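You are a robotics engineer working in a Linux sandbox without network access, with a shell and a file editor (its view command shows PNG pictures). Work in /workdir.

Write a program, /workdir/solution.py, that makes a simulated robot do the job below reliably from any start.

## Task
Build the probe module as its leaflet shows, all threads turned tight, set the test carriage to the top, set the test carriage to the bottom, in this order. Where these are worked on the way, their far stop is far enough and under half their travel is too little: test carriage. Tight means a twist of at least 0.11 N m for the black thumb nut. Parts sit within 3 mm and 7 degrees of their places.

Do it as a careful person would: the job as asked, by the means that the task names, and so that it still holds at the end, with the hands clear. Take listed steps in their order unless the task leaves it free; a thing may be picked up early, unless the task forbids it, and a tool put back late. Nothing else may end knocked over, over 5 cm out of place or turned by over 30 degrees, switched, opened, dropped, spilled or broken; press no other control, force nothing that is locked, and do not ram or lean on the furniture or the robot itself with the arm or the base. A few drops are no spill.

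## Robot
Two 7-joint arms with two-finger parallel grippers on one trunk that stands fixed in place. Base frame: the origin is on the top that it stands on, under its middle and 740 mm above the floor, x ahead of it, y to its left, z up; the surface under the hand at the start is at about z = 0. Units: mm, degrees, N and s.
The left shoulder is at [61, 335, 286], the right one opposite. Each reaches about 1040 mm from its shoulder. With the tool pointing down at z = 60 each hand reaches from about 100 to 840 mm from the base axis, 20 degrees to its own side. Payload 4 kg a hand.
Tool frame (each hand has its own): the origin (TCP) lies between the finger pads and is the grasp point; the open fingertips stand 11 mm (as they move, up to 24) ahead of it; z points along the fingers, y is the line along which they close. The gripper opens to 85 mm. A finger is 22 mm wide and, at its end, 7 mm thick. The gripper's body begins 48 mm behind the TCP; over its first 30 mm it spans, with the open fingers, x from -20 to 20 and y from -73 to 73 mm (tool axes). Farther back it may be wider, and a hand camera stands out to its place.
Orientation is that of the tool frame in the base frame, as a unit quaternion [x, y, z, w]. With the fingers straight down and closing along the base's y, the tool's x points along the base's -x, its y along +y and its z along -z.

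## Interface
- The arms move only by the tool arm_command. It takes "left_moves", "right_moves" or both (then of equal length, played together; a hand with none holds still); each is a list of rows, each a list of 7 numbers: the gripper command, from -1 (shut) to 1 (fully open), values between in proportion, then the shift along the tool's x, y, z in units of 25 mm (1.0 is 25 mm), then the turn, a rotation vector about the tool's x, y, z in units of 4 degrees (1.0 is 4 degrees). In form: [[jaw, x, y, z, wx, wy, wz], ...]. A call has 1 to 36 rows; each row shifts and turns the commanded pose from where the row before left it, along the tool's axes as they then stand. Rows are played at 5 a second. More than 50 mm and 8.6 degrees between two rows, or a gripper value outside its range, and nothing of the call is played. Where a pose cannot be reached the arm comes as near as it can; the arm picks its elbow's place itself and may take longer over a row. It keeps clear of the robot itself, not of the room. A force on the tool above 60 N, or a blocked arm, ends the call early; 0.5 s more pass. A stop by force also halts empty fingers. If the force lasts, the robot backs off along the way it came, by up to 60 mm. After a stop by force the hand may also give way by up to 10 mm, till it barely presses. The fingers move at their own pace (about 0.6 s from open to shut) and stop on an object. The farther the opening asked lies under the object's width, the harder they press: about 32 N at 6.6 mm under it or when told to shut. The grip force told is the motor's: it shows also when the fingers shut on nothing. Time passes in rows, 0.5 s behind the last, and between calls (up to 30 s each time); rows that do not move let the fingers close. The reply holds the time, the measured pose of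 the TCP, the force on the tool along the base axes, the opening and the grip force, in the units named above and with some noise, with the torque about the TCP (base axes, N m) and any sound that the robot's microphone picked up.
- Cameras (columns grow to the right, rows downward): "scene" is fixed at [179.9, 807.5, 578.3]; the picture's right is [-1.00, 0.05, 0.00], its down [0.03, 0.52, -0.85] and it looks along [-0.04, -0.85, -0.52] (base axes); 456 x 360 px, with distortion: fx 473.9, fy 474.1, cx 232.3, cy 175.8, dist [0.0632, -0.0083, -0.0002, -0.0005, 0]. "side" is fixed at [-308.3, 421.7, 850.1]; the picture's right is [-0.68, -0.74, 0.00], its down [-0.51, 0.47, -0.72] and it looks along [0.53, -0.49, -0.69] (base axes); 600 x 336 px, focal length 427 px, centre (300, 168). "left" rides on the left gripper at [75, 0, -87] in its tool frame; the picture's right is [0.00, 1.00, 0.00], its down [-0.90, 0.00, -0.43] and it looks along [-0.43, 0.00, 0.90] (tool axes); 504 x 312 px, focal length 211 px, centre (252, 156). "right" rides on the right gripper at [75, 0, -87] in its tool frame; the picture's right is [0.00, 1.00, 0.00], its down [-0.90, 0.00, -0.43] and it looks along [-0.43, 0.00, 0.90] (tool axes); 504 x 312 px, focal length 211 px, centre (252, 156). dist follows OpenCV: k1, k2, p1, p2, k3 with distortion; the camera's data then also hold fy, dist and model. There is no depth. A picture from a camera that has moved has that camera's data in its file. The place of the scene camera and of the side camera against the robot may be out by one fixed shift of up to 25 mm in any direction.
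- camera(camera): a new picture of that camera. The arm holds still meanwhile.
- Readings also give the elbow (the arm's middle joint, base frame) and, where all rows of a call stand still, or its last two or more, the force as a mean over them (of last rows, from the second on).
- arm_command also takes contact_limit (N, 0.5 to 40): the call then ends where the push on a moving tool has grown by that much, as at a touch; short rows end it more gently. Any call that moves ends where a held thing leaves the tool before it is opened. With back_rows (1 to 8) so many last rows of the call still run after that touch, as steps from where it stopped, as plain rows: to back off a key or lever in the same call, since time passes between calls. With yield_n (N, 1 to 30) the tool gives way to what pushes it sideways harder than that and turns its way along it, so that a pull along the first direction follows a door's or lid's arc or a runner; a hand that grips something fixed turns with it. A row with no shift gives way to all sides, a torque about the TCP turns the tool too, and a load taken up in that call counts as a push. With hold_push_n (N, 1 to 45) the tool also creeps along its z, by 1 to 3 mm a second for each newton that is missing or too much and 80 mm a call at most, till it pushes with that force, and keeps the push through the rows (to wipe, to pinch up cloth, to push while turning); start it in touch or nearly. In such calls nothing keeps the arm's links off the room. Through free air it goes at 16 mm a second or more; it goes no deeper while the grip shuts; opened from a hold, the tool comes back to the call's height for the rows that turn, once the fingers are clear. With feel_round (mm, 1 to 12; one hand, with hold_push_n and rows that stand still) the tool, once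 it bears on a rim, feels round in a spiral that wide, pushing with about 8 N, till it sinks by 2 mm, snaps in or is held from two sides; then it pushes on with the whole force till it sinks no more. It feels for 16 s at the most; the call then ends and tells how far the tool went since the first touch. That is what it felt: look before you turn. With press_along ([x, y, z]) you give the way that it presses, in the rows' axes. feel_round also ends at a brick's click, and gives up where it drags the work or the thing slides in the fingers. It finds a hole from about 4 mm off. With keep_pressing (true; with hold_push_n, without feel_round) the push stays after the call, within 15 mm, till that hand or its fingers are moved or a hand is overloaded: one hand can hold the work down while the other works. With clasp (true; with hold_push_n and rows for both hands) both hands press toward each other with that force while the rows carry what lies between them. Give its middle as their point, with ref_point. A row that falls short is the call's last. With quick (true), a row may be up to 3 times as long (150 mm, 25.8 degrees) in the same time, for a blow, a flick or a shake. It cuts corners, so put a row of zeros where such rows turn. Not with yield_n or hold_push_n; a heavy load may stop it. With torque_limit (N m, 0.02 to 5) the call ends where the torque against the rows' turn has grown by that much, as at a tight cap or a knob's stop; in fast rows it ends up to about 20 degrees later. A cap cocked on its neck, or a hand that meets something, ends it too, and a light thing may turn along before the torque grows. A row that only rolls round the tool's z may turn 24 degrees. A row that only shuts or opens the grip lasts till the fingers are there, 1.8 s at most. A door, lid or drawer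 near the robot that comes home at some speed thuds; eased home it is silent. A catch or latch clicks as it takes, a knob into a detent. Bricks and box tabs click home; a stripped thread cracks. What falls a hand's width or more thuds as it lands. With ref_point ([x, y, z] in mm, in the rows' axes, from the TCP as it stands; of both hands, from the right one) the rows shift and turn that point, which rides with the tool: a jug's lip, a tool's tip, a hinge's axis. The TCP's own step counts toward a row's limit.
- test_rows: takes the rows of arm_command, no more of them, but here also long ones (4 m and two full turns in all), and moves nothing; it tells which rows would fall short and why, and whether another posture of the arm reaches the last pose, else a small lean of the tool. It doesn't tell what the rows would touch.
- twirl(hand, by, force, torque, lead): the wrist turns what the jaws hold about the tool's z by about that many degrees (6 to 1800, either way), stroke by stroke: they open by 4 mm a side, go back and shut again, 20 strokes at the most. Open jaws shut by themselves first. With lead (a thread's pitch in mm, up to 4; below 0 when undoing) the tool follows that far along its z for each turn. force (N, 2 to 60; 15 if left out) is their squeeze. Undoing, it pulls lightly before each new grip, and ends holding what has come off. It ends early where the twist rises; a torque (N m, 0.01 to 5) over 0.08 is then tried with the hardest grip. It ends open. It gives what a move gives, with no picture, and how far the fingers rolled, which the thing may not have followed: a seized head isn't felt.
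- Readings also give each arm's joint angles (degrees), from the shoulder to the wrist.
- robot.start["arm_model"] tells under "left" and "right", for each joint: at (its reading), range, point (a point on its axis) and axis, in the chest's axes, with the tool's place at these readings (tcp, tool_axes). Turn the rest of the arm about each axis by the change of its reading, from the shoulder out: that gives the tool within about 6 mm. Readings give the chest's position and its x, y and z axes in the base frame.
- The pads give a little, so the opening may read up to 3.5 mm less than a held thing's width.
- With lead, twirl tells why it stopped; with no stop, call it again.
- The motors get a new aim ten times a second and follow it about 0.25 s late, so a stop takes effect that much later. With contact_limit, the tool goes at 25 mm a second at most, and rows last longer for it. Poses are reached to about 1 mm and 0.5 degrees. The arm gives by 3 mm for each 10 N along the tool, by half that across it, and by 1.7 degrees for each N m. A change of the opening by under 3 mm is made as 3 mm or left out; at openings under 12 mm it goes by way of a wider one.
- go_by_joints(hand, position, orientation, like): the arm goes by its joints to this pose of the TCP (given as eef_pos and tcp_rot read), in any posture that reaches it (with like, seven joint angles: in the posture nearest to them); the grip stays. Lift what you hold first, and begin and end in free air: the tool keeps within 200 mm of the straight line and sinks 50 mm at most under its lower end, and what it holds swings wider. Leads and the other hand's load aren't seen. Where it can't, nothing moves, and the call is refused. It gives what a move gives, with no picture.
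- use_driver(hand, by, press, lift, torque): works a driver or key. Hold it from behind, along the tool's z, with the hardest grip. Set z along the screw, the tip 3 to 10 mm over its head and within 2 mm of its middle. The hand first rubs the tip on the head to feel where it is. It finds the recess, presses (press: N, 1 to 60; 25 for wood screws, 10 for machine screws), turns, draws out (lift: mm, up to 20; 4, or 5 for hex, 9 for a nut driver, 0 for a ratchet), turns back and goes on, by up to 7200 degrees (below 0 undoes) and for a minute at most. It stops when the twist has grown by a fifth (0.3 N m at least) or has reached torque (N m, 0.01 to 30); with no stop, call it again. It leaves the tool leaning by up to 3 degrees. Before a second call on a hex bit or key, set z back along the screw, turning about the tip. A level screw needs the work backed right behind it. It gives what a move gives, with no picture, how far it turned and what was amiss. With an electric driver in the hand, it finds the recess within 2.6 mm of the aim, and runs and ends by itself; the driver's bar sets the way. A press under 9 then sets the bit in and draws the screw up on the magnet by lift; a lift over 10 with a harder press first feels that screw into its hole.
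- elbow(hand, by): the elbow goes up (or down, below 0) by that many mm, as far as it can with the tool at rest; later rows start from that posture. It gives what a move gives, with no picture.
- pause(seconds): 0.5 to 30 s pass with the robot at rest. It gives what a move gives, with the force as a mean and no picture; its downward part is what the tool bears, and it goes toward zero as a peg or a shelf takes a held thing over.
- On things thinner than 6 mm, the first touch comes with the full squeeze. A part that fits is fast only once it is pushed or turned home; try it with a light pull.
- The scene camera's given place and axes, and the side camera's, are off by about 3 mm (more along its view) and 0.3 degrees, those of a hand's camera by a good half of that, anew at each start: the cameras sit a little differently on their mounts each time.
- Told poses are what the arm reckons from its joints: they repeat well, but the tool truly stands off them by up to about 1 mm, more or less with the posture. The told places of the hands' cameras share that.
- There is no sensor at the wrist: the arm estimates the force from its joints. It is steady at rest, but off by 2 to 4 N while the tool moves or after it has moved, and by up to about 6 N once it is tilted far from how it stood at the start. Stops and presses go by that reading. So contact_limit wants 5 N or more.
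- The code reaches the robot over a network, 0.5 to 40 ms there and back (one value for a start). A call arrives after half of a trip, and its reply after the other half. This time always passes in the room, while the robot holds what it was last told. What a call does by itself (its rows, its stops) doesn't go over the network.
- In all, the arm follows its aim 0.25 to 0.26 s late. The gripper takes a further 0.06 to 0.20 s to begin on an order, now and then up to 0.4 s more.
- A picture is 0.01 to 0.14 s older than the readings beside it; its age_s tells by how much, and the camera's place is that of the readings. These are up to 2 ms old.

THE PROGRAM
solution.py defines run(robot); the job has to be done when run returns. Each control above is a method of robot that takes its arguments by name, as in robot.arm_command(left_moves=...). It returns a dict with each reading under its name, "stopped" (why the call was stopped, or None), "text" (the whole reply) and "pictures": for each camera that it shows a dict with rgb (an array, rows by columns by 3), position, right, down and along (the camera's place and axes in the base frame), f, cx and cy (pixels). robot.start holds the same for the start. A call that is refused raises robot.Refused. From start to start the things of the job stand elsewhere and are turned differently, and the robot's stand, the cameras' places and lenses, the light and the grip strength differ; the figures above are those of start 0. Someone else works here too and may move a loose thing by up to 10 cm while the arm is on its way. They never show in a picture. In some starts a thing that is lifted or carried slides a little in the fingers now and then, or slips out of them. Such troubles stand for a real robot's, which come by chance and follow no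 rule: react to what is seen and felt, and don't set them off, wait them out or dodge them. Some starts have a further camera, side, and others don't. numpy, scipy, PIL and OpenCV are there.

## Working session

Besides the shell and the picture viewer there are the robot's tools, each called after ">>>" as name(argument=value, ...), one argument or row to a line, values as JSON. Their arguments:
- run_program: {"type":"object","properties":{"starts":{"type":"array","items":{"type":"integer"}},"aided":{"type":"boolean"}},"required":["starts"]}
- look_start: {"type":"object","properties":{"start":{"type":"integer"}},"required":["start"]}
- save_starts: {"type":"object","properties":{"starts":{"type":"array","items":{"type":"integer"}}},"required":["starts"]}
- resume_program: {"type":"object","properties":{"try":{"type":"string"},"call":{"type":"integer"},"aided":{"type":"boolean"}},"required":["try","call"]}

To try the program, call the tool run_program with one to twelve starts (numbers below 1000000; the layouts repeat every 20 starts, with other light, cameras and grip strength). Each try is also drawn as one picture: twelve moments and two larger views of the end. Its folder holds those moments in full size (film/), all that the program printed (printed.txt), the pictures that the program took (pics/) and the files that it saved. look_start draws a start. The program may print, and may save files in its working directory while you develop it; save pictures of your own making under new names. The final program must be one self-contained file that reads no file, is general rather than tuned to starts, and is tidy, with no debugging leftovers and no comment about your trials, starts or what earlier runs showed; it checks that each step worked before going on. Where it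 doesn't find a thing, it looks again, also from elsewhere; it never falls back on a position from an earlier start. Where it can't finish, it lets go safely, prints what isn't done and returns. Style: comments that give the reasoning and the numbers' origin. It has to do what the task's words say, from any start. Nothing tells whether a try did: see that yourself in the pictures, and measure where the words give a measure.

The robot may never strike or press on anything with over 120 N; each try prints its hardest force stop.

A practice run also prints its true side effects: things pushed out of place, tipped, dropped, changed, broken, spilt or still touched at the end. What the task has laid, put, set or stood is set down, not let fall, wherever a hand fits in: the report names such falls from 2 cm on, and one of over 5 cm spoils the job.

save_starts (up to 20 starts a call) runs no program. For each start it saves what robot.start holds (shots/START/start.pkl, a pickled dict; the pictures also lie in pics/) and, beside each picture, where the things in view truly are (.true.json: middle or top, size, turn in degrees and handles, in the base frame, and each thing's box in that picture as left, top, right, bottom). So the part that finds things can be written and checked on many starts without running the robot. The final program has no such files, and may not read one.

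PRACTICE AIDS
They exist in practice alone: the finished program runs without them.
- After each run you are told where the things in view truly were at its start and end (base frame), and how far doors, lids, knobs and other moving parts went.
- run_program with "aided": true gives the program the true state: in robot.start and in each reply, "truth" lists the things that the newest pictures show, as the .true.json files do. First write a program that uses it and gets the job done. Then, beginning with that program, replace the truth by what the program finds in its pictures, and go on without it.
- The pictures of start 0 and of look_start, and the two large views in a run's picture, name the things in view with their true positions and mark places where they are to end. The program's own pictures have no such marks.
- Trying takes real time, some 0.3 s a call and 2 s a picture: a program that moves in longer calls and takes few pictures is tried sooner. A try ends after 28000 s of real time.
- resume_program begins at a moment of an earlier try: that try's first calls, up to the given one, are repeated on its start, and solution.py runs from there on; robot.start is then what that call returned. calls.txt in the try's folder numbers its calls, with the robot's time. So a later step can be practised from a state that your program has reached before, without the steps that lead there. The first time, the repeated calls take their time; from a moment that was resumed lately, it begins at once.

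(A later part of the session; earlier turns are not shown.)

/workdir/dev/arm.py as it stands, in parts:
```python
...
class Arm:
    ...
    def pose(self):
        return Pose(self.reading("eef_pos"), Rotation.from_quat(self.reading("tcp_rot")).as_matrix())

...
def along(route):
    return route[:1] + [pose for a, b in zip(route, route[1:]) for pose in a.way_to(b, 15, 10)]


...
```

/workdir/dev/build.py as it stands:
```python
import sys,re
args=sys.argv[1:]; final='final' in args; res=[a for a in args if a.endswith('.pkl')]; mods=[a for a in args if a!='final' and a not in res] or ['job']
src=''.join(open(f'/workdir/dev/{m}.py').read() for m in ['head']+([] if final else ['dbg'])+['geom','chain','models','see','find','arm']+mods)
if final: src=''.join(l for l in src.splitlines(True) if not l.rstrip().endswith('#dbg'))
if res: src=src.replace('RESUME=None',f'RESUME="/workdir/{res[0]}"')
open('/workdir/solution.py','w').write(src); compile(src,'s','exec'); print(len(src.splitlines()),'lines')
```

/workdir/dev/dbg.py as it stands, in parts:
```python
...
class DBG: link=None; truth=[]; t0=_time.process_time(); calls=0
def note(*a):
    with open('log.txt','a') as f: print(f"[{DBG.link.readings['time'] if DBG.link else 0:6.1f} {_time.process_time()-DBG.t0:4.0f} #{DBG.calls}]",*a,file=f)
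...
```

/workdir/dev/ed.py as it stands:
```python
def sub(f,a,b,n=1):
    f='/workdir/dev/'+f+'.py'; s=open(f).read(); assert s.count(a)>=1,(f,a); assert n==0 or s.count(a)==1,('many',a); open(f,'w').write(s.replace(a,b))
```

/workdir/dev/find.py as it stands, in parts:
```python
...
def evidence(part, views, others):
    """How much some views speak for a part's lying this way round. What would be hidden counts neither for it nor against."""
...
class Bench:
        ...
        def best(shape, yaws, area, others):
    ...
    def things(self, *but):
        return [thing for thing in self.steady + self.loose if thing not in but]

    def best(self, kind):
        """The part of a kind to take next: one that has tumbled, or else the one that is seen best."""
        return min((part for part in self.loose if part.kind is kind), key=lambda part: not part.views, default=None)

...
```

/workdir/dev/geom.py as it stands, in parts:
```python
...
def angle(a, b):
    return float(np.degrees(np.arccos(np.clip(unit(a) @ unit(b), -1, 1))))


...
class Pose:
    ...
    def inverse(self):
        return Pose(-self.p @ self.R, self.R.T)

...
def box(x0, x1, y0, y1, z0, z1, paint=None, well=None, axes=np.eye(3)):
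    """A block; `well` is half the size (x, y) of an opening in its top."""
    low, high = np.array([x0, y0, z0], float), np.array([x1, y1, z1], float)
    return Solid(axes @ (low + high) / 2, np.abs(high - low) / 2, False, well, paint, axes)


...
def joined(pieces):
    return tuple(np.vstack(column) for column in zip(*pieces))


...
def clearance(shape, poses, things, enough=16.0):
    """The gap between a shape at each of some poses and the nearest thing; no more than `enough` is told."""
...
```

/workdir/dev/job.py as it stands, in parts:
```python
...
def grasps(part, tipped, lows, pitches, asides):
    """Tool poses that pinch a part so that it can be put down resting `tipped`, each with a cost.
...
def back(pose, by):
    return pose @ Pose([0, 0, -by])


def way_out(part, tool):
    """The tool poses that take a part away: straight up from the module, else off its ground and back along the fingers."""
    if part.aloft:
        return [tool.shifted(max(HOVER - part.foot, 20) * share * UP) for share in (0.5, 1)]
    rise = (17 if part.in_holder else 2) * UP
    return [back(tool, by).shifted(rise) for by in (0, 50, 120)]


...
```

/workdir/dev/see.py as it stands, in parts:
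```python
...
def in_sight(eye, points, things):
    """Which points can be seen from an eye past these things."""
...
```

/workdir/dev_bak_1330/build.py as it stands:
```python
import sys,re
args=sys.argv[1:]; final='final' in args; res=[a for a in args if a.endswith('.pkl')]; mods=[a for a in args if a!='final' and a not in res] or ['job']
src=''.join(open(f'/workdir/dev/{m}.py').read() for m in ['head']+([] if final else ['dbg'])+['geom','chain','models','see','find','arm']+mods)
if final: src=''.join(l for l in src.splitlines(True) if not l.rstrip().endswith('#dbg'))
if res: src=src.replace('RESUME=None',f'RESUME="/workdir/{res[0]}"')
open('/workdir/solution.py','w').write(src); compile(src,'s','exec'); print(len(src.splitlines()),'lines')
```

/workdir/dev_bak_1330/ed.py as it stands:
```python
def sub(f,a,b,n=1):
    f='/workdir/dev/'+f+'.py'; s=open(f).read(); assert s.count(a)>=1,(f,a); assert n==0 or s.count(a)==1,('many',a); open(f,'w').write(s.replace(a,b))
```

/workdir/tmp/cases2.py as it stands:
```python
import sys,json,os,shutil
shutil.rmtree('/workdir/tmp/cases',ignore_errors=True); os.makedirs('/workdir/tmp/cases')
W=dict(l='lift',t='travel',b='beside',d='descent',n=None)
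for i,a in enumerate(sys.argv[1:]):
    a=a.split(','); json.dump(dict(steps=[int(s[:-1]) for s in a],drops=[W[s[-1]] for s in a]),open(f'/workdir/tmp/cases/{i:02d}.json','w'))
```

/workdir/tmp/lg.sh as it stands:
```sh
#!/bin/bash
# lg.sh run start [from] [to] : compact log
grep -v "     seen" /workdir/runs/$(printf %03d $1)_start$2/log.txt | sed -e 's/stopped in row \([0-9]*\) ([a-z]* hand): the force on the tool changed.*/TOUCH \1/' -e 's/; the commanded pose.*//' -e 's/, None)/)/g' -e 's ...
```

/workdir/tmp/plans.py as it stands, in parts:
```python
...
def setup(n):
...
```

```bash
cd /workdir; cat > tmp/sm.sh <<'E'
#!/bin/bash
# compact summary of a drop test
W=${W:-150} /workdir/tmp/lg.sh $1 $2 | grep -v "in hand\| ease \|\] grip \|back off\|INSPECT\|> arm_command TOUCH\| shut \|\] stand \|STEP\| insert \| press \|resync"
E
chmod +x tmp/sm.sh; tmp/sm.sh 37 30; echo; tmp/sm.sh 37 29
```

```text
0#0] CASE {'steps': [5, 0, 1, 2, 5], 'drops': ['travel', 'travel', 'travel', 'travel', 'lift']}
20#10] PLACE encoder wheel yaw 0 cost 2.5 [55. 37. -0. 78. 0. 64. 125.]
23#12] > arm_command heard: thud
25#12] INJECT encoder wheel travel [29. 60. 139.]
50#30] FOUND encoder wheel [8.2 62. 6.8] 178 0 0.75 foot 0.6 level 1 next 0.75 [353.2 117. 6.8] [([354, 117, 6], 0, -80.0)]
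50#30] ripple 0.521 8 237
50#30] ripple 0.347 50 224
50#30] ripple 0.41 37 248
50#30] ripple 0.366 49 231
50#30] ends 0 4
50#30] ripple 0.521 8 237
50#30] ripple 0.347 50 224
50#30] ripple 0.41 37 248
50#30] ripple 0.366 49 231
50#30] PLAN encoder wheel [353.3 116.7 5.8] 0 180 0.95 right yaw -97 lean 0 open 35 cost 2.6 tipped None [57. 39. -0. 82. 0. 60. 26.] [([354, 117, 6],
63#34] PLAN encoder wheel [353.2 116.6 5.8] 0 180 0.88 right yaw -98 lean 0 open 35 cost 2.0 tipped None [57. 39. -0. 82. 0. 60. 26.] [([354, 117, 6],
66#36] ripple 0.492 18 238
66#36] ripple 0.686 26 172
66#36] ends 2 0
66#36] ripple 0.492 18 238
66#36] ripple 0.686 26 172
66#36] near 0.73 [0.59 0.03 0.09 0.09 0.16] [0.74] [353. 116.8 5.7] 0.0 179.9 [([354, 117, 6], 0, -80.0)]
74#44] DONE encoder wheel [([353, 116, 128], 0, -81.0)]
74#44] ASIDE [185. 175. 26.] -96 0 [76. 39. -0. 87. 0. 54. 8.]
77#47] ASIDE [185. 175. 26.] -96 0 [76. 39. -0. 87. 0. 54. 8.]
82#49] down [-0.1 0.4 0.6] [0.8 0.7 0.6]
98#60] PLACE guide bush yaw 180 cost 9.0 [51. 23. 0. 103. -0. 54. -51.]
100#62] > arm_command heard: thud
102#62] INJECT guide bush travel [48. 88. 223.]
126#79] FOUND guide bush [55.2 48.9 10.8] 177 0 0.55 foot 0.3 level 1 next 0.34 [400.2 103.9 10.8] [([401, 104, 10], 180, -179.0)]
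126#79] ends 230 169

0#0] CASE {'steps': [3, 6, 9, 5, 8], 'drops': ['travel', 'travel', 'travel', 'travel', 'travel']}
0#0] PLAN sensor board [346. 176. 20.] 0 2 0.8 none []
14#5] PLAN sensor board [346. 176. 20.] 0 2 0.74 none [([346, 176, 20], 0, -88.0)]
14#5] HOLDER [346. 176. 0.] [-10. 0. 0.] left 4.0
24#10] near 0.75 [0.04 0.01 -0. 0.11 0. 0. ] [0.76] [302.8 173.2 12. ] 0.0 2.5 [([302, 174, 12], 0, -88.0)]
38#21] PLAN sensor board [336.1 176.1 20. ] 0 2 0.68 none [([337, 176, 20], 0, -87.0)]
78#44] PLAN sensor board [336.7 175. 20. ] 0 2 0.52 none [([337, 176, 20], 0, -87.0)]
78#44] CLEAR holder [292. 174. 12.]
78#44] HOLDER [336. 176. -0.] [-30. 0. 0.] right 4.7
99#52] near 0.76 [0.03 0. 0. 0. 0. 0. ] [0.78] [293. 174.6 12. ] 0.0 3.1 [([293, 174, 12], 0, -87.0)]
114#63] PLAN sensor board [307.8 175.4 20. ] 0 2 0.48 none [([306, 176, 20], 5, -87.0)]
121#66] PLAN sensor board [307.8 175.4 20. ] 0 2 0.36 none [([306, 176, 20], 5, -87.0)]
121#66] HOLDER [308. 177. -0.] [-10. 0. 0.] right 1.3
132#71] near 0.75 [0.04 0. 0. 0.1 0. 0.02] [0.76] [263.7 175.1 12. ] 0.0 3.2 [([264, 175, 12], 0, -87.0)]
169#93] PLAN sensor board [293.9 175.9 20. ] 0 2 0.43 none [([295, 176, 20], 6, -87.0)]
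176#96] PLAN sensor board [292.3 175.5 20. ] 0 6 0.4 none [([295, 176, 20], 6, -87.0)]
176#96] CLEAR holder [252. 174. 12.]
176#96] HOLDER [296. 176. -0.] [-30. 0. 0.] right 1.2
185#101] near 0.72 [0.03 0. 0. 0. 0. 0. ] [0.76] [252.2 174.3 12. ] 0.0 3.3 [([253, 175, 12], 0, -87.0)]
200#112] PLAN sensor board [262.7 175.1 20. ] 0 4 0.4 none [([266, 176, 20], 7, -87.0)]
200#112] FAILED sensor board the sensor board could not be taken
222#122] PLACE spacer tube yaw 49 cost 5.4 [77. 33. 52. 93. -28. 68. -150.]
223#124] > arm_command heard: thud
226#124] INJECT spacer tube travel [-0. -58. 146.]
252#141] FOUND spacer tube [2.7 -59.3 28.9] 0 0 0.6 foot -0.2 level 1 next 0.4 [347.7 -4.3 28.9] [([349, -4, 29], 0, -39.0)]
252#141] PLAN spacer tube [347.7 -4.2 29. ] 0 0 0.8 right yaw -69 lean 0 open 29 cost 1.8 tipped None [48. 25. 0. 100. -0. 55. 62.] [([349, -4, 29], 0
287#145] PLAN spacer tube [349. -4.7 29. ] 0 0 0.74 right yaw -69 lean 0 open 29 cost 1.3 tipped None [48. 25. 0. 100. -0. 55. 63.] [([349, -4, 29], 0
290#147] near 0.61 [0.02 0.08 0.04 0.02 0.03] [0.61] [349. -4.5 29. ] 0.0 -0.0 [([349, -4, 29], 0, -39.0)]
295#152] > arm_command stopped in row 6 (right hand): the held thing left the tool
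296#152] TROUBLE the spacer tube fell
328#169] FOUND spacer tube [2.2 -59.2 29.1] 1 0 0.57 foot 0.0 level 1 next 0.37 [347.2 -4.2 29.1] [([348, -4, 29], 0, -23.0)]
328#169] PLAN spacer tube [347.1 -4.4 29. ] 0 0 0.77 right yaw -71 lean 0 open 29 cost 3.3 tipped None [48. 25. 0. 100. -0. 55. 61.] [([348, -4, 29], 
364#173] PLAN spacer tube [348.4 -3.9 29. ] 0 0 0.7 right yaw -68 lean 0 open 29 cost 1.4 tipped None [48. 25. 0. 100. -0. 55. 64.] [([348, -4, 29], 0
367#175] near 0.63 [0.03 0.08 0.03 0.03 0.06] [0.6] [348.3 -3.8 29. ] 0.0 -0.1 [([348, -4, 29], 0, -23.0)]
376#183] DONE spacer tube [([348, -3, 151], 0, -23.0)]
376#183] ASIDE [265. -66. 58.] -70 0 [52. 17. 0. 121. -0. 43. 58.]
379#186] ASIDE [265. -66. 58.] -70 0 [52. 17. 0. 121. -0. 43. 58.]
384#188] down [-0.3 -0.3 0.1] [0.7 0. 3.8]
402#199] PLACE thumb nut yaw 0 cost 2.6 [60. 34. 0. 86. 16. 53. 111.]
404#201] > arm_command heard: thud
406#201] INJECT thumb nut travel [-127. -104. 128.]
426#218] FOUND thumb nut [-128.9 -116.5 7.2] 3 0 0.82 foot -0.1 level 1 next 0.55 [216.1 -61.5 7.2] [([216, -61, 7], 0, 118.0)]
426#218] ends 247 174
426#218] PLAN thumb nut [216.1 -61.9 7. ] 0 0 1.02 right yaw -148 lean 0 open 33 cost 3.6 tipped None [60. 14. 0. 125. -0. 41. -27.] [([216, -61, 7], 
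442#222] PLAN thumb nut [215.4 -61.8 7. ] 0 0 0.93 right yaw -154 lean 0 open 33 cost 3.0 tipped None [60. 14. 0. 125. -0. 41. -33.] [([216, -61, 7], 
445#224] ends 114 97
445#224] near 0.8 [0.18 0.01 0.11 0.21 0.04] [0.8] [215.5 -61.9 7. ] 0.0 -0.0 [([216, -61, 7], 0, 118.0)]
454#232] DONE thumb nut [([216, -62, 129], 1, 119.0)]
454#232] ASIDE [184. -26. 27.] -155 0 [68. 20. 0. 124. -0. 36. -42.]
457#235] ASIDE [184. -26. 27.] -155 0 [68. 20. 0. 124. -0. 36. -42.]
462#237] down [0.4 0.3 0.1] [0. 0.3 3.4]
493#251] PLACE encoder wheel yaw 0 cost 1.6 [47. 27. 0. 97. -0. 56. 133.]
497#253] INJECT encoder wheel travel [22. -219. 151.]
524#271] FOUND encoder wheel [21.5 -214.5 67.4] 3 0 0.72 foot 61.2 level 0 next 0.72 [366.5 -159.5 67.4] [([367, -159, 67], 0, 89.0)]
524#271] ripple 0.343 17 178
524#271] ripple 0.111 65 206
524#271] ripple 0.311 46 190
524#271] ends 3 0
524#271] ripple 0.343 17 178
524#271] ripple 0.111 65 206
524#271] ripple 0.311 46 190
524#271] PLAN encoder wheel [366.5 -159.5 67.4] 3 0 0.92 left yaw 136 lean 3 open 35 cost 7.7 tipped None [59. 38. -0. 70. 1. 70. -15.] [([367, -159, 
544#276] PLAN encoder wheel [366.5 -159.5 67.4] 3 0 0.92 left yaw 136 lean 3 open 35 cost 5.1 tipped None [59. 38. -0. 70. 1. 70. -15.] [([367, -159, 
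548#278] ripple 0.31 17 179
548#278] ripple 0.314 45 190
548#278] ripple 0.426 18 236
548#278] ripple 0.505 26 171
548#278] ends 4 0
548#278] ripple 0.31 17 179
548#278] ripple 0.314 45 190
548#278] ripple 0.426 18 236
548#278] ripple 0.505 26 171
548#278] near 0.72 [0.31 0. 0.03 0. 0.17] [0.73] [366.3 -159.5 67.3] 1.8 -0.0 [([367, -159, 67], 0, 89.0)]
558#286] DONE encoder wheel [([367, -159, 152], 0, 89.0)]
558#286] ASIDE [225. -145. 27.] 121 0 [71. 37. -0. 91. 0. 52. -12.]
560#289] ASIDE [225. -145. 27.] 121 0 [71. 37. -0. 91. 0. 52. -12.]
565#291] down [0.3 -0.3 1.3] [-1.1 -0.7 1. ]
585#302] PLACE cover yaw 0 cost 1.6 [31. 28. -30. 93. 15. 62. 115.]
589#304] INJECT cover travel [49. -114. 159.]
613#321] FOUND cover [-21. -99.7 37.9] 20 2 0.3 foot -1.2 level 0 next 0.12 [324. -44.7 37.9] [([324, -50, 28], 90, -86.0)]
613#321] PLAN cover [324. -44.7 37.9] 20 2 0.62 left yaw -178 lean 20 open 70 cost 9.4 tipped None [62. 46. 0. 64. 8. 88. -66.] [([324, -50, 28], 90, 
648#325] PLAN cover [324. -44.7 37.9] 20 2 0.62 left yaw -178 lean 20 open 70 cost 7.9 tipped None [62. 46. 0. 64. 8. 88. -66.] [([324, -50, 28], 90, 
650#327] near 0.35 [0. 0. 0. 0. 0. 0.] [0.42] [323.4 -44.3 38.3] 20.5 4.0 [([324, -50, 28], 90, -86.0)]
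654#330] > arm_command stopped in row 2 (left hand): the held thing left the tool
695#347] FOUND cover [-107.9 -17.1 158.2] 9 169 0.13 foot 119.1 level 0 next 0.08 [237.1 37.9 158.2] []
861#418] CARRIAGE (65,) right 90 20 [84. -63.3 65.5] 24 4.0 [26. 25. -0. 107. -27. 43. -96.]
880#430] moved 64.6 False [1.8 0.6 -0.4] 16.1
880#431] truth []
885#438] truth []
907#454] TROUBLE there is no clear way for the right arm
929#466] FAILED cover practice: too many calls
```

```bash
cd /workdir && cat > /tmp/e.py <<'E'
from ed import sub
sub('models' if 0 else 'geom','return self.foot > 28','return bool(self.foot > 28)')
sub('find','''                note('   ripple',round(ripple,3),round(angle(part.pose.z, line)),round(np.linalg.norm(line)))  #dbg
''','''                DBG.ripples.append((round(float(ripple),3),round(angle(part.pose.z, line)),round(np.linalg.norm(line))))  #dbg
''')
sub('find','''    note('  ends',round(evidence(part, views, others)),round(evidence(rival, views, others)))  #dbg
''','''    DBG.ripples=[]; note('  ends',round(evidence(part, views, others)),round(evidence(rival, views, others)),DBG.ripples)  #dbg
''')
E
cd dev && PYTHONPATH=. python /tmp/e.py && cd .. && python dev/build.py && cd tmp && export OMP_NUM_THREADS=1 OPENBLAS_NUM_THREADS=1 && (python plans.py 0 1 2 3 4 5 6 7 8 9 > o1.txt 2>&1 & python plans.py 10 11 12 13 14 15 16 17 18 19 > o2.txt 2>&1; wait; cat o1.txt o2.txt)
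```

```text
2419 lines
0 sensor board [ 87. 174.  20.] NONE | raised: NONE 0s 3s
0 thumb nut [60. 31.  7.] left yaw 80 lean 45 open 26 cost 22.2 tipped 0 5s
lying 1 {'name': 'red probe plunger', 'centre': [418.0, 224.0, 8.0], 'size': [18.0, 18.0, 56.0], 'yaw': 24.0, 'tilt': 86, 'foot_top_z': [-6.0, 23.0], 'box': [338, 65, 365, 83]}
1 plunger [ 73. 169.   8.] left yaw 180 lean 19 open 32 cost 16.2 tipped 0 1s
1 sensor board [ 95. 234.  20.] NONE | raised: NONE 0s 2s
1 motor [-212. -292.   21.] left yaw -135 lean 15 open 41 cost 14.4 tipped None 0s
2 sensor board [-19. 196.  20.] NONE | raised: NONE 0s 3s
2 motor [-30. -39.  21.] left yaw 74 lean 30 open 41 cost 29.5 tipped 0 1s
3 sensor board [13. 50. 20.] NONE | raised: NONE 0s 0s
3 thumb nut [-64. -42.   7.] left yaw 49 lean 30 open 33 cost 14.0 tipped None 4s
4 sensor board [ 24. 171.  20.] NONE | raised: NONE 0s 3s
5 sensor board [-111.   80.   20.] NONE | raised: NONE 0s 3s
5 encoder wheel [-43.   5.   6.] NONE | raised: left yaw 58 lean 60 open 35 cost 21.9 tipped 0 3s 2s
5 spacer tube [ 69. -52.  29.] NONE | raised: left yaw 53 lean 45 open 29 cost 19.0 tipped 0 9s 7s
6 sensor board [ 9. 81. 20.] NONE | raised: NONE 0s 3s
7 sensor board [ 44. 102.  20.] NONE | raised: NONE 0s 4s
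8 spring [-40.  41.  17.] left yaw 87 lean 15 open 26 cost 15.0 tipped None 4s
8 sensor board [ 37. 115.  20.] NONE | raised: NONE 0s 4s
9 sensor board [  1. 121.  20.] NONE | raised: NONE 0s 4s
10 sensor board [ 51. 124.  20.] NONE | raised: NONE 0s 3s
11 sensor board [ 32. 207.  20.] NONE | raised: NONE 0s 1s
12 sensor board [-13. 174.  20.] NONE | raised: NONE 0s 2s
12 thumb nut [-10. -16.   7.] right yaw -90 lean 65 open 33 cost 34.8 tipped 0 5s
13 spring [ 51. -25.  17.] NONE | raised: left yaw -116 lean 45 open 26 cost 22.5 tipped 0 5s 6s
13 sensor board [-54.  67.  20.] NONE | raised: NONE 0s 1s
13 encoder wheel [-0. 48.  6.] right yaw -80 lean 30 open 35 cost 16.7 tipped None 3s
13 spacer tube [-184. -259.   29.] left yaw -93 lean 30 open 29 cost 14.1 tipped None 2s
14 sensor board [-32. 110.  20.] NONE | raised: NONE 0s 2s
15 guide bush [-74. -13.  10.] right yaw -178 lean 15 open 36 cost 26.7 tipped None 1s
15 sensor board [-28. 171.  20.] NONE | raised: NONE 0s 2s
16 guide bush [-244.  162.   10.] right yaw 74 lean 15 open 36 cost 16.3 tipped None 1s
16 sensor board [ 98. 180.  20.] NONE | raised: NONE 0s 3s
17 sensor board [-64. 152.  20.] NONE | raised: NONE 0s 2s
17 encoder wheel [45. -1.  6.] NONE | raised: left yaw 91 lean 55 open 35 cost 22.0 tipped 0 2s 2s
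18 sensor board [114. 139.  20.] NONE | raised: NONE 0s 3s
19 guide bush [ 44. -19.  10.] NONE | raised: left yaw 75 lean 45 open 36 cost 20.0 tipped 0 3s 3s
19 sensor board [ 47. 196.  20.] NONE | raised: NONE 0s 3s
```

```bash
cd /workdir/tmp && export OMP_NUM_THREADS=1 OPENBLAS_NUM_THREADS=1 && cat > t95.py <<'E'
from plans import *
F,job,b=setup(9); p=b.best(S.BOARD); things=b.things(p)
for tool,cost in S.grasps(p,0,[19],(0,15,-15),(0,)):
    skin=p.pose@p.shape.skin; g=tool.inverse@p.pose
    print(round(tool.yaw),round(180-tool.tilt),[S.in_sight(S.back(tool,d)@job.arms[0].mount.p,skin,things).mean().round(2) for d in(120,50)],S.clearance(p.shape,[t@g for t in S.along(S.way_out(p,tool))],things).round(1))
E
python t95.py
```

```text
2 0 [np.float64(0.46), np.float64(0.46)] [ 3.  15.5 16.  16.  16.  16.  16.  16.  16.  16. ]
2 15 [np.float64(0.46), np.float64(0.46)] [ 3.  15.1 16.  16.  16.  16.  16.  16.  16.  16. ]
2 15 [np.float64(0.46), np.float64(0.46)] [ 3.  15.1 16.  16.  16.  16.  16.  16.  16.  16. ]
-178 0 [np.float64(0.46), np.float64(0.46)] [ 3.  15.5 16.  16.  16.  16.  16.  16.  16.  16. ]
-178 15 [np.float64(0.46), np.float64(0.46)] [ 3.  15.1 16.  16.  16.  16.  16.  16.  16.  16. ]
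-178 15 [np.float64(0.46), np.float64(0.46)] [ 3.  15.1 16.  16.  16.  16.  16.  16.  16.  16. ]
```

```bash
cd /workdir && cat > /tmp/e.py <<'E'
from ed import sub
sub('geom','''    Its edges are sampled every `spacing` mm; `marks` are further edges on it, and `mesh` is the width of gaps in its walls.
    """

    def __init__(self, solids, spacing=1.5, marks=(), mesh=0.0):
        self.solids, self.spacing, self.mesh = solids, spacing, mesh
        self.centre = np.array([s.centre for s in solids])
        self.half = np.array([s.half for s in solids])
        self.axes = np.array([s.axes for s in solids])
        self.round = np.array([s.round for s in solids])
        self.creases = joined(self.edges(spacing) + list(marks))
        self.skin = joined(self.edges(max(spacing, 5)))[0]
''','''    Its edges are sampled every `spacing` mm, and `mesh` is the width of gaps in its walls.
    `marks` are further edges on it and `coats` further solids, which are only there to be seen.
    """

    def __init__(self, solids, spacing=1.5, marks=(), mesh=0.0, coats=()):
        self.solids, self.spacing, self.mesh = [*solids, *coats], spacing, mesh
        self.centre = np.array([s.centre for s in self.solids])
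        self.half = np.array([s.half for s in self.solids])
        self.axes = np.array([s.axes for s in self.solids])
        self.round = np.array([s.round for s in self.solids])
        self.creases = joined(self.edges(self.solids, spacing) + list(marks))
        self.skin = joined(self.edges(solids, max(spacing, 5)))[0]
''')
sub('geom','''    def edges(self, spacing):
        found = []
        for s in self.solids:''','''    @staticmethod
    def edges(solids, spacing):
        found = []
        for s in solids:''')
sub('models','''box(-2.3, 2.3, -6, 6, 19, 31, "black"),
                                    box(-1, 1, -18, 18, 0, 7, "brass")]),''','''box(-2.3, 2.3, -6, 6, 19, 31, "black")],
                                   coats=[box(-1, 1, -18, 18, 0, 7, "brass")]),''')
E
cd dev && PYTHONPATH=. python /tmp/e.py && cd .. && python dev/build.py && cd tmp && export OMP_NUM_THREADS=1 OPENBLAS_NUM_THREADS=1 && python t95.py | head -1; (python plans.py 0 1 2 3 4 5 6 7 8 9 > o1.txt 2>&1 & python plans.py 10 11 12 13 14 15 16 17 18 19 > o2.txt 2>&1; wait; cat o1.txt o2.txt | grep board); cat t26.py
```

```text
2421 lines
2 0 [np.float64(0.67), np.float64(0.67)] [ 3.  15.5 16.  16.  16.  16.  16.  16.  16.  16. ]
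3 sensor board [13. 50. 20.] NONE | raised: NONE 0s 0s
13 sensor board [-54.  67.  20.] left yaw 19 lean 15 open 43 cost 20.0 tipped None 1s
from lib import *
import resource
cv2.setNumThreads(1)
for n in map(int,sys.argv[1:]):
    W=world(n); V=survey(n); T=truth(n); t0=time.time()
    B=Bench(W['fixed'][2:3]+W['fixed'][5:]); B.find_stand(V); t1=time.time(); B.update(V,REACHED); pickle.dump([(p.kind.name,p.pose.p,p.pose.R,p.score) for p in B.sightings],open(f'sight{n}.pkl','wb'))
    L=B.loose; out=[]; cnt={}
    for p in L:
        if p.kind is STRANGER: continue
        cnt[p.kind.name]=cnt.get(p.kind.name,0)+1
        d=[np.linalg.norm((p.middle-x['centre'])[:2]) for x in T]; i=int(np.argmin(d)); ok=(NAMES.get(T[i]['name']) is p.kind or p.kind is HOLDER) and d[i]<5
        spare=cnt[p.kind.name]>B.wanted(p.kind)
        if not ok or spare or p.pose.tilt>3 or p.score<.36 or (p.kind is BOARD and abs(wrap(p.pose.yaw-W['holder'].yaw))>5): out.append(f"{'' if ok else 'FALSE '}{'spare ' if spare else ''}{p.kind.name} {p.middle.round().astype(int).tolist()} t{p.pose.tilt:.0f} {p.score:.2f}")
    miss=[k.name for k in NAMES.values() if cnt.get(k.name,0)<B.wanted(k)]
    print(n,(B.stand.p-W['S'].p).round(1),len(B.fixed),'strangers',sum(p.kind is STRANGER for p in L),'MISS',miss,out,round(t1-t0),round(time.time()-t1),'s',resource.getrusage(0).ru_maxrss//1000,flush=True)
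```

```bash
cd /workdir && python tmp/cases2.py 0t,2t,5b,1t,9t,5t 3t,4t,6t,5t,0l,2l && python dev/build.py job ft e15
```

```text
2513 lines
```

>>> run_program(
  starts=[30,31],
  aided=true,
)

```text
start 30: the program ran to its end; ended at 726 s after 435 calls; force stops 2, the hardest at 66 N; side effects: none; picture: runs/038_start30/film.png
truly, at the start (base frame, mm): brass guide bush middle [462.0, 151.0, 10.0], turned -166.0 degrees; red probe plunger middle [214.0, 277.0, 28.0], turned -95.0 degrees; blue coil spring middle [201.0, 78.0, 17.0], turned 51.0 degrees; green sensor board middle [396.0, 179.0, 20.0], turned -98.0 degrees; small square motor middle [319.0, -117.0, 21.0], turned -122.0 degrees; spacer tube middle [364.0, -199.0, 29.0], turned 146.0 degrees; spacer tube middle [336.0, -61.0, 29.0], turned 146.0 degrees; white module cover middle [127.0, -148.0, 30.0], turned 60.0 degrees; yellow encoder wheel middle [304.0, 118.0, 6.0], turned -125.0 degrees; black thumb nut middle [465.0, -62.0, 7.0], turned -174.0 degrees; black thumb nut middle [285.0, -243.0, 7.0], turned -43.0 degrees; test carriage middle [415.0, 53.0, 63.0], slid to 0.0 (shut 0.0, open 150.0); probe module leaflet middle [630.0, -221.0, 133.0], turned -90.0 degrees; wooden parts holder middle [353.0, 185.0, 12.0], turned -98.0 degrees; purple motor driver middle [405.0, 355.0, 13.0], turned -90.0 degrees; yellow fuse module middle [335.0, 355.0, 14.0], turned -90.0 degrees
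truly, at the end (base frame, mm): brass guide bush middle [347.0, 88.0, 10.0], turned -113.0 degrees; red probe plunger middle [286.0, 182.0, 28.0], turned -98.0 degrees; blue coil spring middle [185.0, 15.0, 17.0], turned 7.0 degrees; green sensor board middle [396.0, 179.0, 20.0], turned -98.0 degrees; small square motor middle [319.0, -117.0, 21.0], turned -122.0 degrees; spacer tube middle [364.0, -199.0, 29.0], turned 146.0 degrees; spacer tube middle [336.0, -61.0, 29.0], turned 146.0 degrees; white module cover middle [127.0, -148.0, 30.0], turned 60.0 degrees; yellow encoder wheel middle [370.0, 107.0, 6.0], turned 113.0 degrees; black thumb nut middle [465.0, -62.0, 7.0], turned -174.0 degrees; black thumb nut middle [285.0, -243.0, 7.0], turned -43.0 degrees; test carriage middle [415.0, 53.0, 131.0], slid to 68.4 (shut 0.0, open 150.0); wooden parts holder middle [353.0, 185.0, 12.0], turned -98.0 degrees; white safety link middle [265.0, 355.0, 14.0], turned -90.0 degrees; yellow fuse module middle [335.0, 355.0, 14.0], turned -90.0 degrees; purple motor driver middle [405.0, 355.0, 13.0], turned -90.0 degrees
truly, parts that move: test carriage slides from 0 (shut) to 150 (open) mm: 0 at the start, 0 to 68.4 on the way, 68.4 at the end

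start 31: the program ran to its end; ended at 959 s after 537 calls; force stops 0; side effects: none; picture: runs/038_start31/film.png
truly, at the start (base frame, mm): brass guide bush middle [283.0, -69.0, 10.0], turned -114.0 degrees; red probe plunger middle [101.0, 9.0, 28.0], turned 6.0 degrees; blue coil spring middle [153.0, 47.0, 17.0], turned -73.0 degrees; green sensor board middle [327.0, 262.0, 20.0], turned -94.0 degrees; small square motor middle [310.0, -259.0, 21.0], turned -84.0 degrees; spacer tube middle [253.0, 208.0, 29.0], turned 160.0 degrees; spacer tube middle [295.0, -115.0, 29.0], turned 141.0 degrees; white module cover middle [409.0, 198.0, 30.0], turned -151.0 degrees; yellow encoder wheel middle [125.0, 216.0, 6.0], turned -152.0 degrees; black thumb nut middle [175.0, -37.0, 7.0], turned -154.0 degrees; black thumb nut middle [358.0, -47.0, 7.0], turned -15.0 degrees; test carriage middle [365.0, 53.0, 63.0], slid to 0.0 (shut 0.0, open 150.0); probe module leaflet middle [544.0, -188.0, 133.0], turned -101.0 degrees; wooden parts holder middle [283.0, 265.0, 12.0], turned -94.0 degrees
truly, at the end (base frame, mm): brass guide bush middle [255.0, -65.0, 10.0], turned -129.0 degrees; red probe plunger middle [101.0, 9.0, 28.0], turned 6.0 degrees; blue coil spring middle [153.0, 47.0, 17.0], turned -73.0 degrees; green sensor board middle [175.0, 134.0, 2.0], turned 0.0 degrees; small square motor middle [175.0, -145.0, 21.0], turned 90.0 degrees; spacer tube middle [253.0, 208.0, 29.0], turned 160.0 degrees; spacer tube middle [335.0, -144.0, 29.0], turned 117.0 degrees; white module cover middle [409.0, 198.0, 30.0], turned -151.0 degrees; yellow encoder wheel middle [254.0, -147.0, 11.0], turned -180.0 degrees; black thumb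 nut middle [175.0, -37.0, 7.0], turned -154.0 degrees; black thumb nut middle [358.0, -47.0, 7.0], turned -15.0 degrees; test carriage middle [365.0, 53.0, 63.0], slid to 0.1 (shut 0.0, open 150.0); probe module leaflet middle [544.0, -188.0, 133.0], turned -101.0 degrees; wooden parts holder middle [283.0, 265.0, 12.0], turned -94.0 degrees; yellow fuse module middle [285.0, 355.0, 14.0], turned -90.0 degrees; white safety link middle [215.0, 355.0, 14.0], turned -90.0 degrees
truly, parts that move: test carriage slides from 0 (shut) to 150 (open) mm: 0 at the start, 0 to 0.1 on the way, 0.1 at the end
```

```bash
cd /workdir; W=175 tmp/sm.sh 38 30
```

```text
0#0] CASE {'steps': [0, 2, 5, 1, 9, 5], 'drops': ['travel', 'travel', 'beside', 'travel', 'travel', 'travel']}
29#17] PLAN guide bush [485. 231.7 11.1] 89 75 0.4 left yaw -105 lean 24 open 36 cost 13.1 tipped 0 [-11. 36. 0. 95. -24. 62. -50.] [([487, 238, 10], 0, -169.0)]
43#23] PLAN guide bush [486.9 236.5 10. ] 0 0 0.71 left yaw -126 lean 0 open 36 cost 5.3 tipped None [12. 27. 0. 101. -0. 52. -66.] [([487, 238, 10], 0, -169.0)]
48#26] PLAN guide bush [486.9 236.9 10. ] 0 0 0.84 left yaw -123 lean 0 open 36 cost 4.3 tipped None [12. 27. 0. 101. -0. 52. -69.] [([487, 238, 10], 0, -169.0)]
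51#28] near 0.82 [0.07 0.12 0.55 0.06 0.2 ] [0.81] [487. 237. 10.] 0.0 -0.0 [([487, 238, 10], 0, -169.0)]
59#35] PLACE guide bush yaw 177 cost 7.4 [40. 14. 0. 117. -0. 50. -37.]
62#37] > arm_command heard: thud
64#37] INJECT guide bush travel [-20. 74. 153.]
95#56] FOUND guide bush [2.1 32.7 11.1] 177 0 0.57 foot 0.4 level 2 next 0.31 [347.1 87.7 11.1] [([347, 88, 10], 180, -113.0)]
95#56] ends 219 154 []
95#56] PLAN guide bush [347.2 87.1 10. ] 180 0 0.77 none [([347, 88, 10], 180, -113.0)]
108#59] PLAN guide bush [347.1 87.6 10. ] 180 0 0.71 none [([347, 88, 10], 180, -113.0)]
108#59] CARRIAGE (65,) right -90 30 [84. -65.7 64.4] 24 4.6 [16. 25. 0. 114. -46. 42. 110.]
127#71] moved 63.4 False [5.1 3.5 -1. ] 15.8
127#72] truth [([415, 53, 127], None, None, 64.0)]
132#79] truth [([415, 53, 127], None, None, 64.0)]
138#83] PLAN guide bush [304.3 118.5 10. ] 0 0 0.53 right yaw -53 lean 15 open 36 cost 7.4 tipped 0 [72. 43. 0. 74. 13. 73. 50.] [([347, 88, 10], 180, -113.0)]
147#89] PLAN guide bush [300.9 121.7 10. ] 0 0 0.49 right yaw -52 lean 15 open 36 cost 6.2 tipped 0 [72. 43. 0. 74. 13. 72. 51.] [([347, 88, 10], 180, -113.0)]
151#91] ends 128 75 []
151#91] near 0.48 [0.02 0.04 0.71 0.04 0.17] [0.7] [300.2 122.5 10. ] 0.0 -0.0 [([347, 88, 10], 180, -113.0)]
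155#95] PLAN guide bush [302.8 119.9 10. ] 0 0 0.63 right yaw -73 lean 15 open 36 cost 6.6 tipped 0 [69. 47. 0. 66. 9. 80. 35.] [([347, 88, 10], 180, -113.0)]
162#99] PLAN guide bush [345.9 88.9 10. ] 180 0 0.51 none [([347, 88, 10], 180, -113.0)]
165#102] PLAN guide bush [346.5 88.6 10. ] 180 0 0.47 none [([347, 88, 10], 180, -113.0)]
165#102] CLEAR encoder wheel [303. 118. 6.]
172#108] near 0.72 [0.46 0.01 0.02 0.05 0.19] [0.75] [303.4 118.4 5.7] 0.0 -0.0 [([304, 118, 6], 0, -125.0)]
181#115] ASIDE [185. 179. 28.] -90 15 [78. 50. 0. 67. 3. 78. 11.]
183#118] ASIDE [185. 179. 28.] -90 15 [78. 50. 0. 67. 3. 78. 11.]
189#120] down [-0. 0.5 0.4] [1.4 0. -0.2]
198#128] PLAN guide bush [346.4 88.4 10. ] 180 0 0.58 none [([347, 88, 10], 180, -113.0)]
203#132] CARRIAGE (0,) right 90 30 [84. -65.7 64.4] 24 5.1 [17. 19. 0. 109. -39. 50. -81.]
225#144] moved 0.0 False [-0.5 1.6 6.7] 15.8
225#145] truth [([415, 53, 63], None, None, -0.0)]
231#153] truth [([415, 53, 63], None, None, 0.0)]
231#153] PLAN guide bush [189.9 174.3 10. ] 0 0 0.52 right yaw -117 lean 0 open 36 cost 5.9 tipped None [75. 36. -0. 84. 0. 60. -12.] [([347, 88, 10], 180, -113.0)]
238#157] PLAN guide bush [185.6 177.1 10. ] 0 0 0.49 right yaw -112 lean 0 open 36 cost 4.7 tipped None [76. 37. -0. 84. 0. 60. -8.] [([347, 88, 10], 180, -113.0)]
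241#159] ends 121 46 []
241#159] near 0.53 [0.04 0.11 0.67 0.06 0.15] [0.79] [185.6 178.2 10. ] 0.0 -0.0 [([347, 88, 10], 180, -113.0)]
245#163] PLAN guide bush [185.9 177.5 10. ] 0 0 0.47 right yaw -142 lean 0 open 36 cost 5.0 tipped None [76. 37. -0. 84. 0. 60. -38.] [([347, 88, 10], 180, -113.0)]
251#167] PLAN guide bush [186.1 176.9 10. ] 0 0 0.45 right yaw -137 lean 0 open 36 cost 4.2 tipped None [76. 37. -0. 84. 0. 60. -33.] [([347, 88, 10], 180, -113.0)]
254#169] ends 124 84 []
254#169] near 0.48 [0.06 0.14 0.71 0.06 0.16] [0.78] [187.1 177.6 10. ] 0.0 -0.0 [([347, 88, 10], 180, -113.0)]
255#171] FAILED guide bush practice: too many calls
270#180] PLACE spring yaw 178 cost 1.1 [52. 23. 0. 102. -0. 54. -54.]
272#182] > arm_command heard: thud
274#182] INJECT spring travel [-45. -26. 154.]
307#202] FOUND spring [-54.2 -23.2 71.6] 1 0 0.54 foot 54.5 level 0 next 0.27 [290.8 31.8 71.6] [([291, 32, 72], 0, -7.0)]
307#202] PLAN spring [290.8 31.8 71.6] 1 0 0.74 right yaw -95 lean 1 open 26 cost 6.1 tipped None [57. 21. 0. 99. -1. 59. 28.] [([291, 32, 72], 0, -7.0)]
325#206] PLAN spring [290.8 31.8 71.6] 1 0 0.74 right yaw -95 lean 1 open 26 cost 5.3 tipped None [57. 21. 0. 99. -1. 59. 28.] [([291, 32, 72], 0, -7.0)]
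328#208] near 0.6 [0.06 0.03 0.05 0. 0.07] [0.84] [290.8 31.9 71.1] 0.4 -0.0 [([291, 32, 72], 0, -7.0)]
338#216] DONE spring [([291, 32, 164], 0, -8.0)]
338#216] ASIDE [185. 15. 37.] -80 0 [70. 23. 0. 117. -0. 41. 30.]
341#219] ASIDE [185. 15. 37.] -80 0 [70. 23. 0. 117. -0. 41. 30.]
346#221] down [-0. -0.4 -1.1] [-0.2 0.7 -0.5]
351#225] PLAN encoder wheel [346.3 88.4 5.8] 0 0 0.71 left yaw 82 lean 55 open 35 cost 23.8 tipped 0 [-46. 54. -38. 124. -33. 39. 143.] [([185, 175, 6], 0, -123.0)]
368#230] PLAN encoder wheel [184.8 175.7 5.8] 0 0 0.7 right yaw -28 lean 0 open 35 cost 7.0 tipped None [76. 37. -0. 85. 0. 58. 76.] [([185, 175, 6], 0, -123.0)]
380#235] PLAN encoder wheel [185. 175.4 5.8] 0 0 0.68 right yaw -33 lean 0 open 35 cost 0.8 tipped None [76. 37. -0. 85. 0. 58. 71.] [([185, 175, 6], 0, -123.0)]
383#237] near 0.67 [0.47 0. 0.12 0.08 0.15] [0.71] [185.1 175.1 5.8] 0.0 -0.0 [([185, 175, 6], 0, -123.0)]
391#244] PLACE encoder wheel yaw -3 cost 1.3 [55. 38. -0. 78. 0. 64. 122.]
397#248] INJECT encoder wheel beside [21. 16. 152.]
424#266] FOUND encoder wheel [24.8 51.9 6.7] 2 0 0.82 foot 0.6 level 2 next 0.81 [369.8 106.9 6.7] [([370, 107, 6], 180, 113.0)]
424#266] ends 0 0 [(0.004, 12, 274), (0.009, 37, 265), (0.004, 10, 269)]
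424#266] PLAN encoder wheel [370. 106.8 5.8] 0 0 1.02 right yaw -94 lean 0 open 28 cost 17.3 tipped None [55. 39. -0. 81. 0. 60. 31.] [([370, 107, 6], 180, 113.0)]
442#270] PLAN encoder wheel [369.6 106.8 5.7] 0 0 0.93 right yaw -108 lean 15 open 35 cost 16.8 tipped None [58. 55. -0. 50. 4. 90. 14.] [([370, 107, 6], 180, 113.0)]
448#273] PLAN encoder wheel [369.3 106.3 5.7] 0 0 0.86 left yaw 42 lean 55 open 35 cost 25.1 tipped 0 [-2. 60. 0. 77. -32. 91. 154.] [([370, 107, 6], 180, 113.0)]
460#276] > go_by_joints the left forearm leant on something, up to 14 N
465#278] PLAN encoder wheel [370.3 105.9 5.7] 0 0 0.79 left yaw 55 lean 45 open 35 cost 13.9 tipped 0 [-4. 46. 0. 97. -35. 73. 151.] [([370, 107, 6], 180, 113.0)]
471#281] PLAN encoder wheel [370.4 106. 5.7] 0 0 0.75 left yaw 77 lean 15 open 35 cost 17.7 tipped 0 [17. 21. 0. 118. -23. 42. 103.] [([370, 107, 6], 180, 113.0)]
479#284] PLAN encoder wheel [370.4 106.7 5.7] 0 0 0.87 left yaw 86 lean 15 open 35 cost 18.5 tipped None [18. 19. 0. 121. -24. 39. 95.] [([370, 107, 6], 180, 113.0)]
483#286] ends -1 0 [(0.004, 2, 235), (0.003, 10, 171)]
483#286] near 0.86 [0.67 0.15 0.14 0.13 0.27] [0.91] [370.5 106.7 5.7] 180.0 180.0 [([370, 107, 6], 180, 113.0)]
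485#287] PLAN encoder wheel [370.5 106.7 5.7] 180 180 0.87 none [([370, 107, 6], 180, 113.0)]
489#290] PLAN encoder wheel [370.6 106.3 5.7] 180 180 0.8 none [([370, 107, 6], 180, 113.0)]
489#290] CARRIAGE (65,) left 90 20 [84. -63.3 65.5] 24 5.4 [52. 48. 0. 63. 12. 86. 35.]
510#302] moved 65.6 False [-2.8 -1.8 -1.7] 15.8
510#303] truth [([415, 53, 129], None, None, 65.8)]
515#310] truth [([415, 53, 129], None, None, 65.9)]
525#315] PLAN encoder wheel [369.4 104.9 5.7] 180 180 0.74 none [([370, 107, 6], 180, 113.0)]
531#318] PLAN encoder wheel [370.3 105.2 5.7] 180 180 0.71 none [([370, 107, 6], 180, 113.0)]
531#318] CLEAR guide bush [348. 93. 10.]
540#324] near 0.17 [0. 0.08 0.36 0.06 0.15] [0.24] [344.9 89.5 10. ] 0.0 -0.0 [([347, 88, 10], 180, -113.0)]
551#332] PLAN encoder wheel [347.4 87.6 5.7] 0 0 0.7 left yaw -125 lean 35 open 35 cost 25.8 tipped 0 [5. 35. 0. 107. -34. 62. -36.] [([370, 107, 6], 180, 113.0)]
560#337] PLAN encoder wheel [347.7 88.2 5.7] 0 0 0.64 left yaw 62 lean 30 open 35 cost 20.4 tipped 0 [7. 29. 0. 114. -35. 54. 137.] [([370, 107, 6], 180, 113.0)]
573#340] PLAN encoder wheel [347.7 88.3 5.7] 0 0 0.6 left yaw 68 lean 30 open 35 cost 17.0 tipped 0 [6. 28. 0. 118. -38. 51. 136.] [([370, 107, 6], 180, 113.0)]
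577#342] ends -1 0 [(0.011, 11, 238), (0.014, 3, 172)]
577#342] near 0.62 [0.75 0.17 0.17 0.18 0.23] [0.86] [347.7 88.2 5.8] 180.0 -180.0 [([370, 107, 6], 180, 113.0)]
585#347] PLAN encoder wheel [347.9 87.7 5.8] 180 -180 0.78 none [([370, 107, 6], 180, 113.0)]
591#351] PLAN encoder wheel [370.8 105.9 5.7] 180 -180 0.76 none [([370, 107, 6], 180, 113.0)]
591#351] CARRIAGE (0,) left 90 20 [84. -63.3 65.5] 24 5.5 [52. 45. 0. 56. 12. 95. 37.]
616#364] moved 0.0 False [-3.8 -2.7 7.4] 15.8
616#365] truth [([415, 53, 63], None, None, -0.0)]
622#373] truth [([415, 53, 63], None, None, 0.0)]
629#377] PLAN encoder wheel [369.9 106.5 5.7] 180 -180 0.77 none [([370, 107, 6], 180, 113.0)]
634#380] TROUBLE the encoder wheel could not be taken
637#381] PLAN encoder wheel [347.1 88.1 5.8] 180 180 0.61 none [([370, 107, 6], 180, 113.0)]
640#384] PLAN encoder wheel [347.5 86.9 5.8] 180 180 0.56 none [([370, 107, 6], 180, 113.0)]
640#384] CARRIAGE (65,) left 90 20 [84. -63.3 65.5] 24 5.2 [52. 48. 0. 63. 12. 86. 35.]
657#396] FAILED encoder wheel practice: too many calls
684#408] PLACE plunger yaw -4 cost 1.9 [59. 32. 0. 81. 0. 66. 117.]
687#411] > arm_command heard: thud
689#411] INJECT plunger travel [-64. 126. 167.]
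713#426] FAILED plunger the right arm fell short
717#430] > go_by_joints stops so far: 1, the hardest at 66 N | stopped (right hand): the force on the tool passed its limit at 66 N (the readings are from after the stop)
719#430] FAILED thumb nut the right arm was stopped: stopped (right hand): the force on the tool passed its limit at 66 N (the readings are from after the stop)
719#431] > arm_command stops so far: 1, the hardest at 66 N
719#432] > arm_command stops so far: 1, the hardest at 66 N
720#432] PLAN encoder wheel [347.5 86.9 5.8] 180 180 0.56 none [([370, 107, 6], 180, 113.0)]
720#433] > go_by_joints stops so far: 1, the hardest at 66 N
721#434] > go_by_joints stops so far: 2, the hardest at 66 N | stopped (right hand): the force on the tool passed its limit at 63 N (the readings are from after the stop)
724#434] FAILED encoder wheel the right arm was stopped: stopped (right hand): the force on the tool passed its limit at 63 N (the readings are from after the stop)
724#435] > arm_command stops so far: 2, the hardest at 66 N
```

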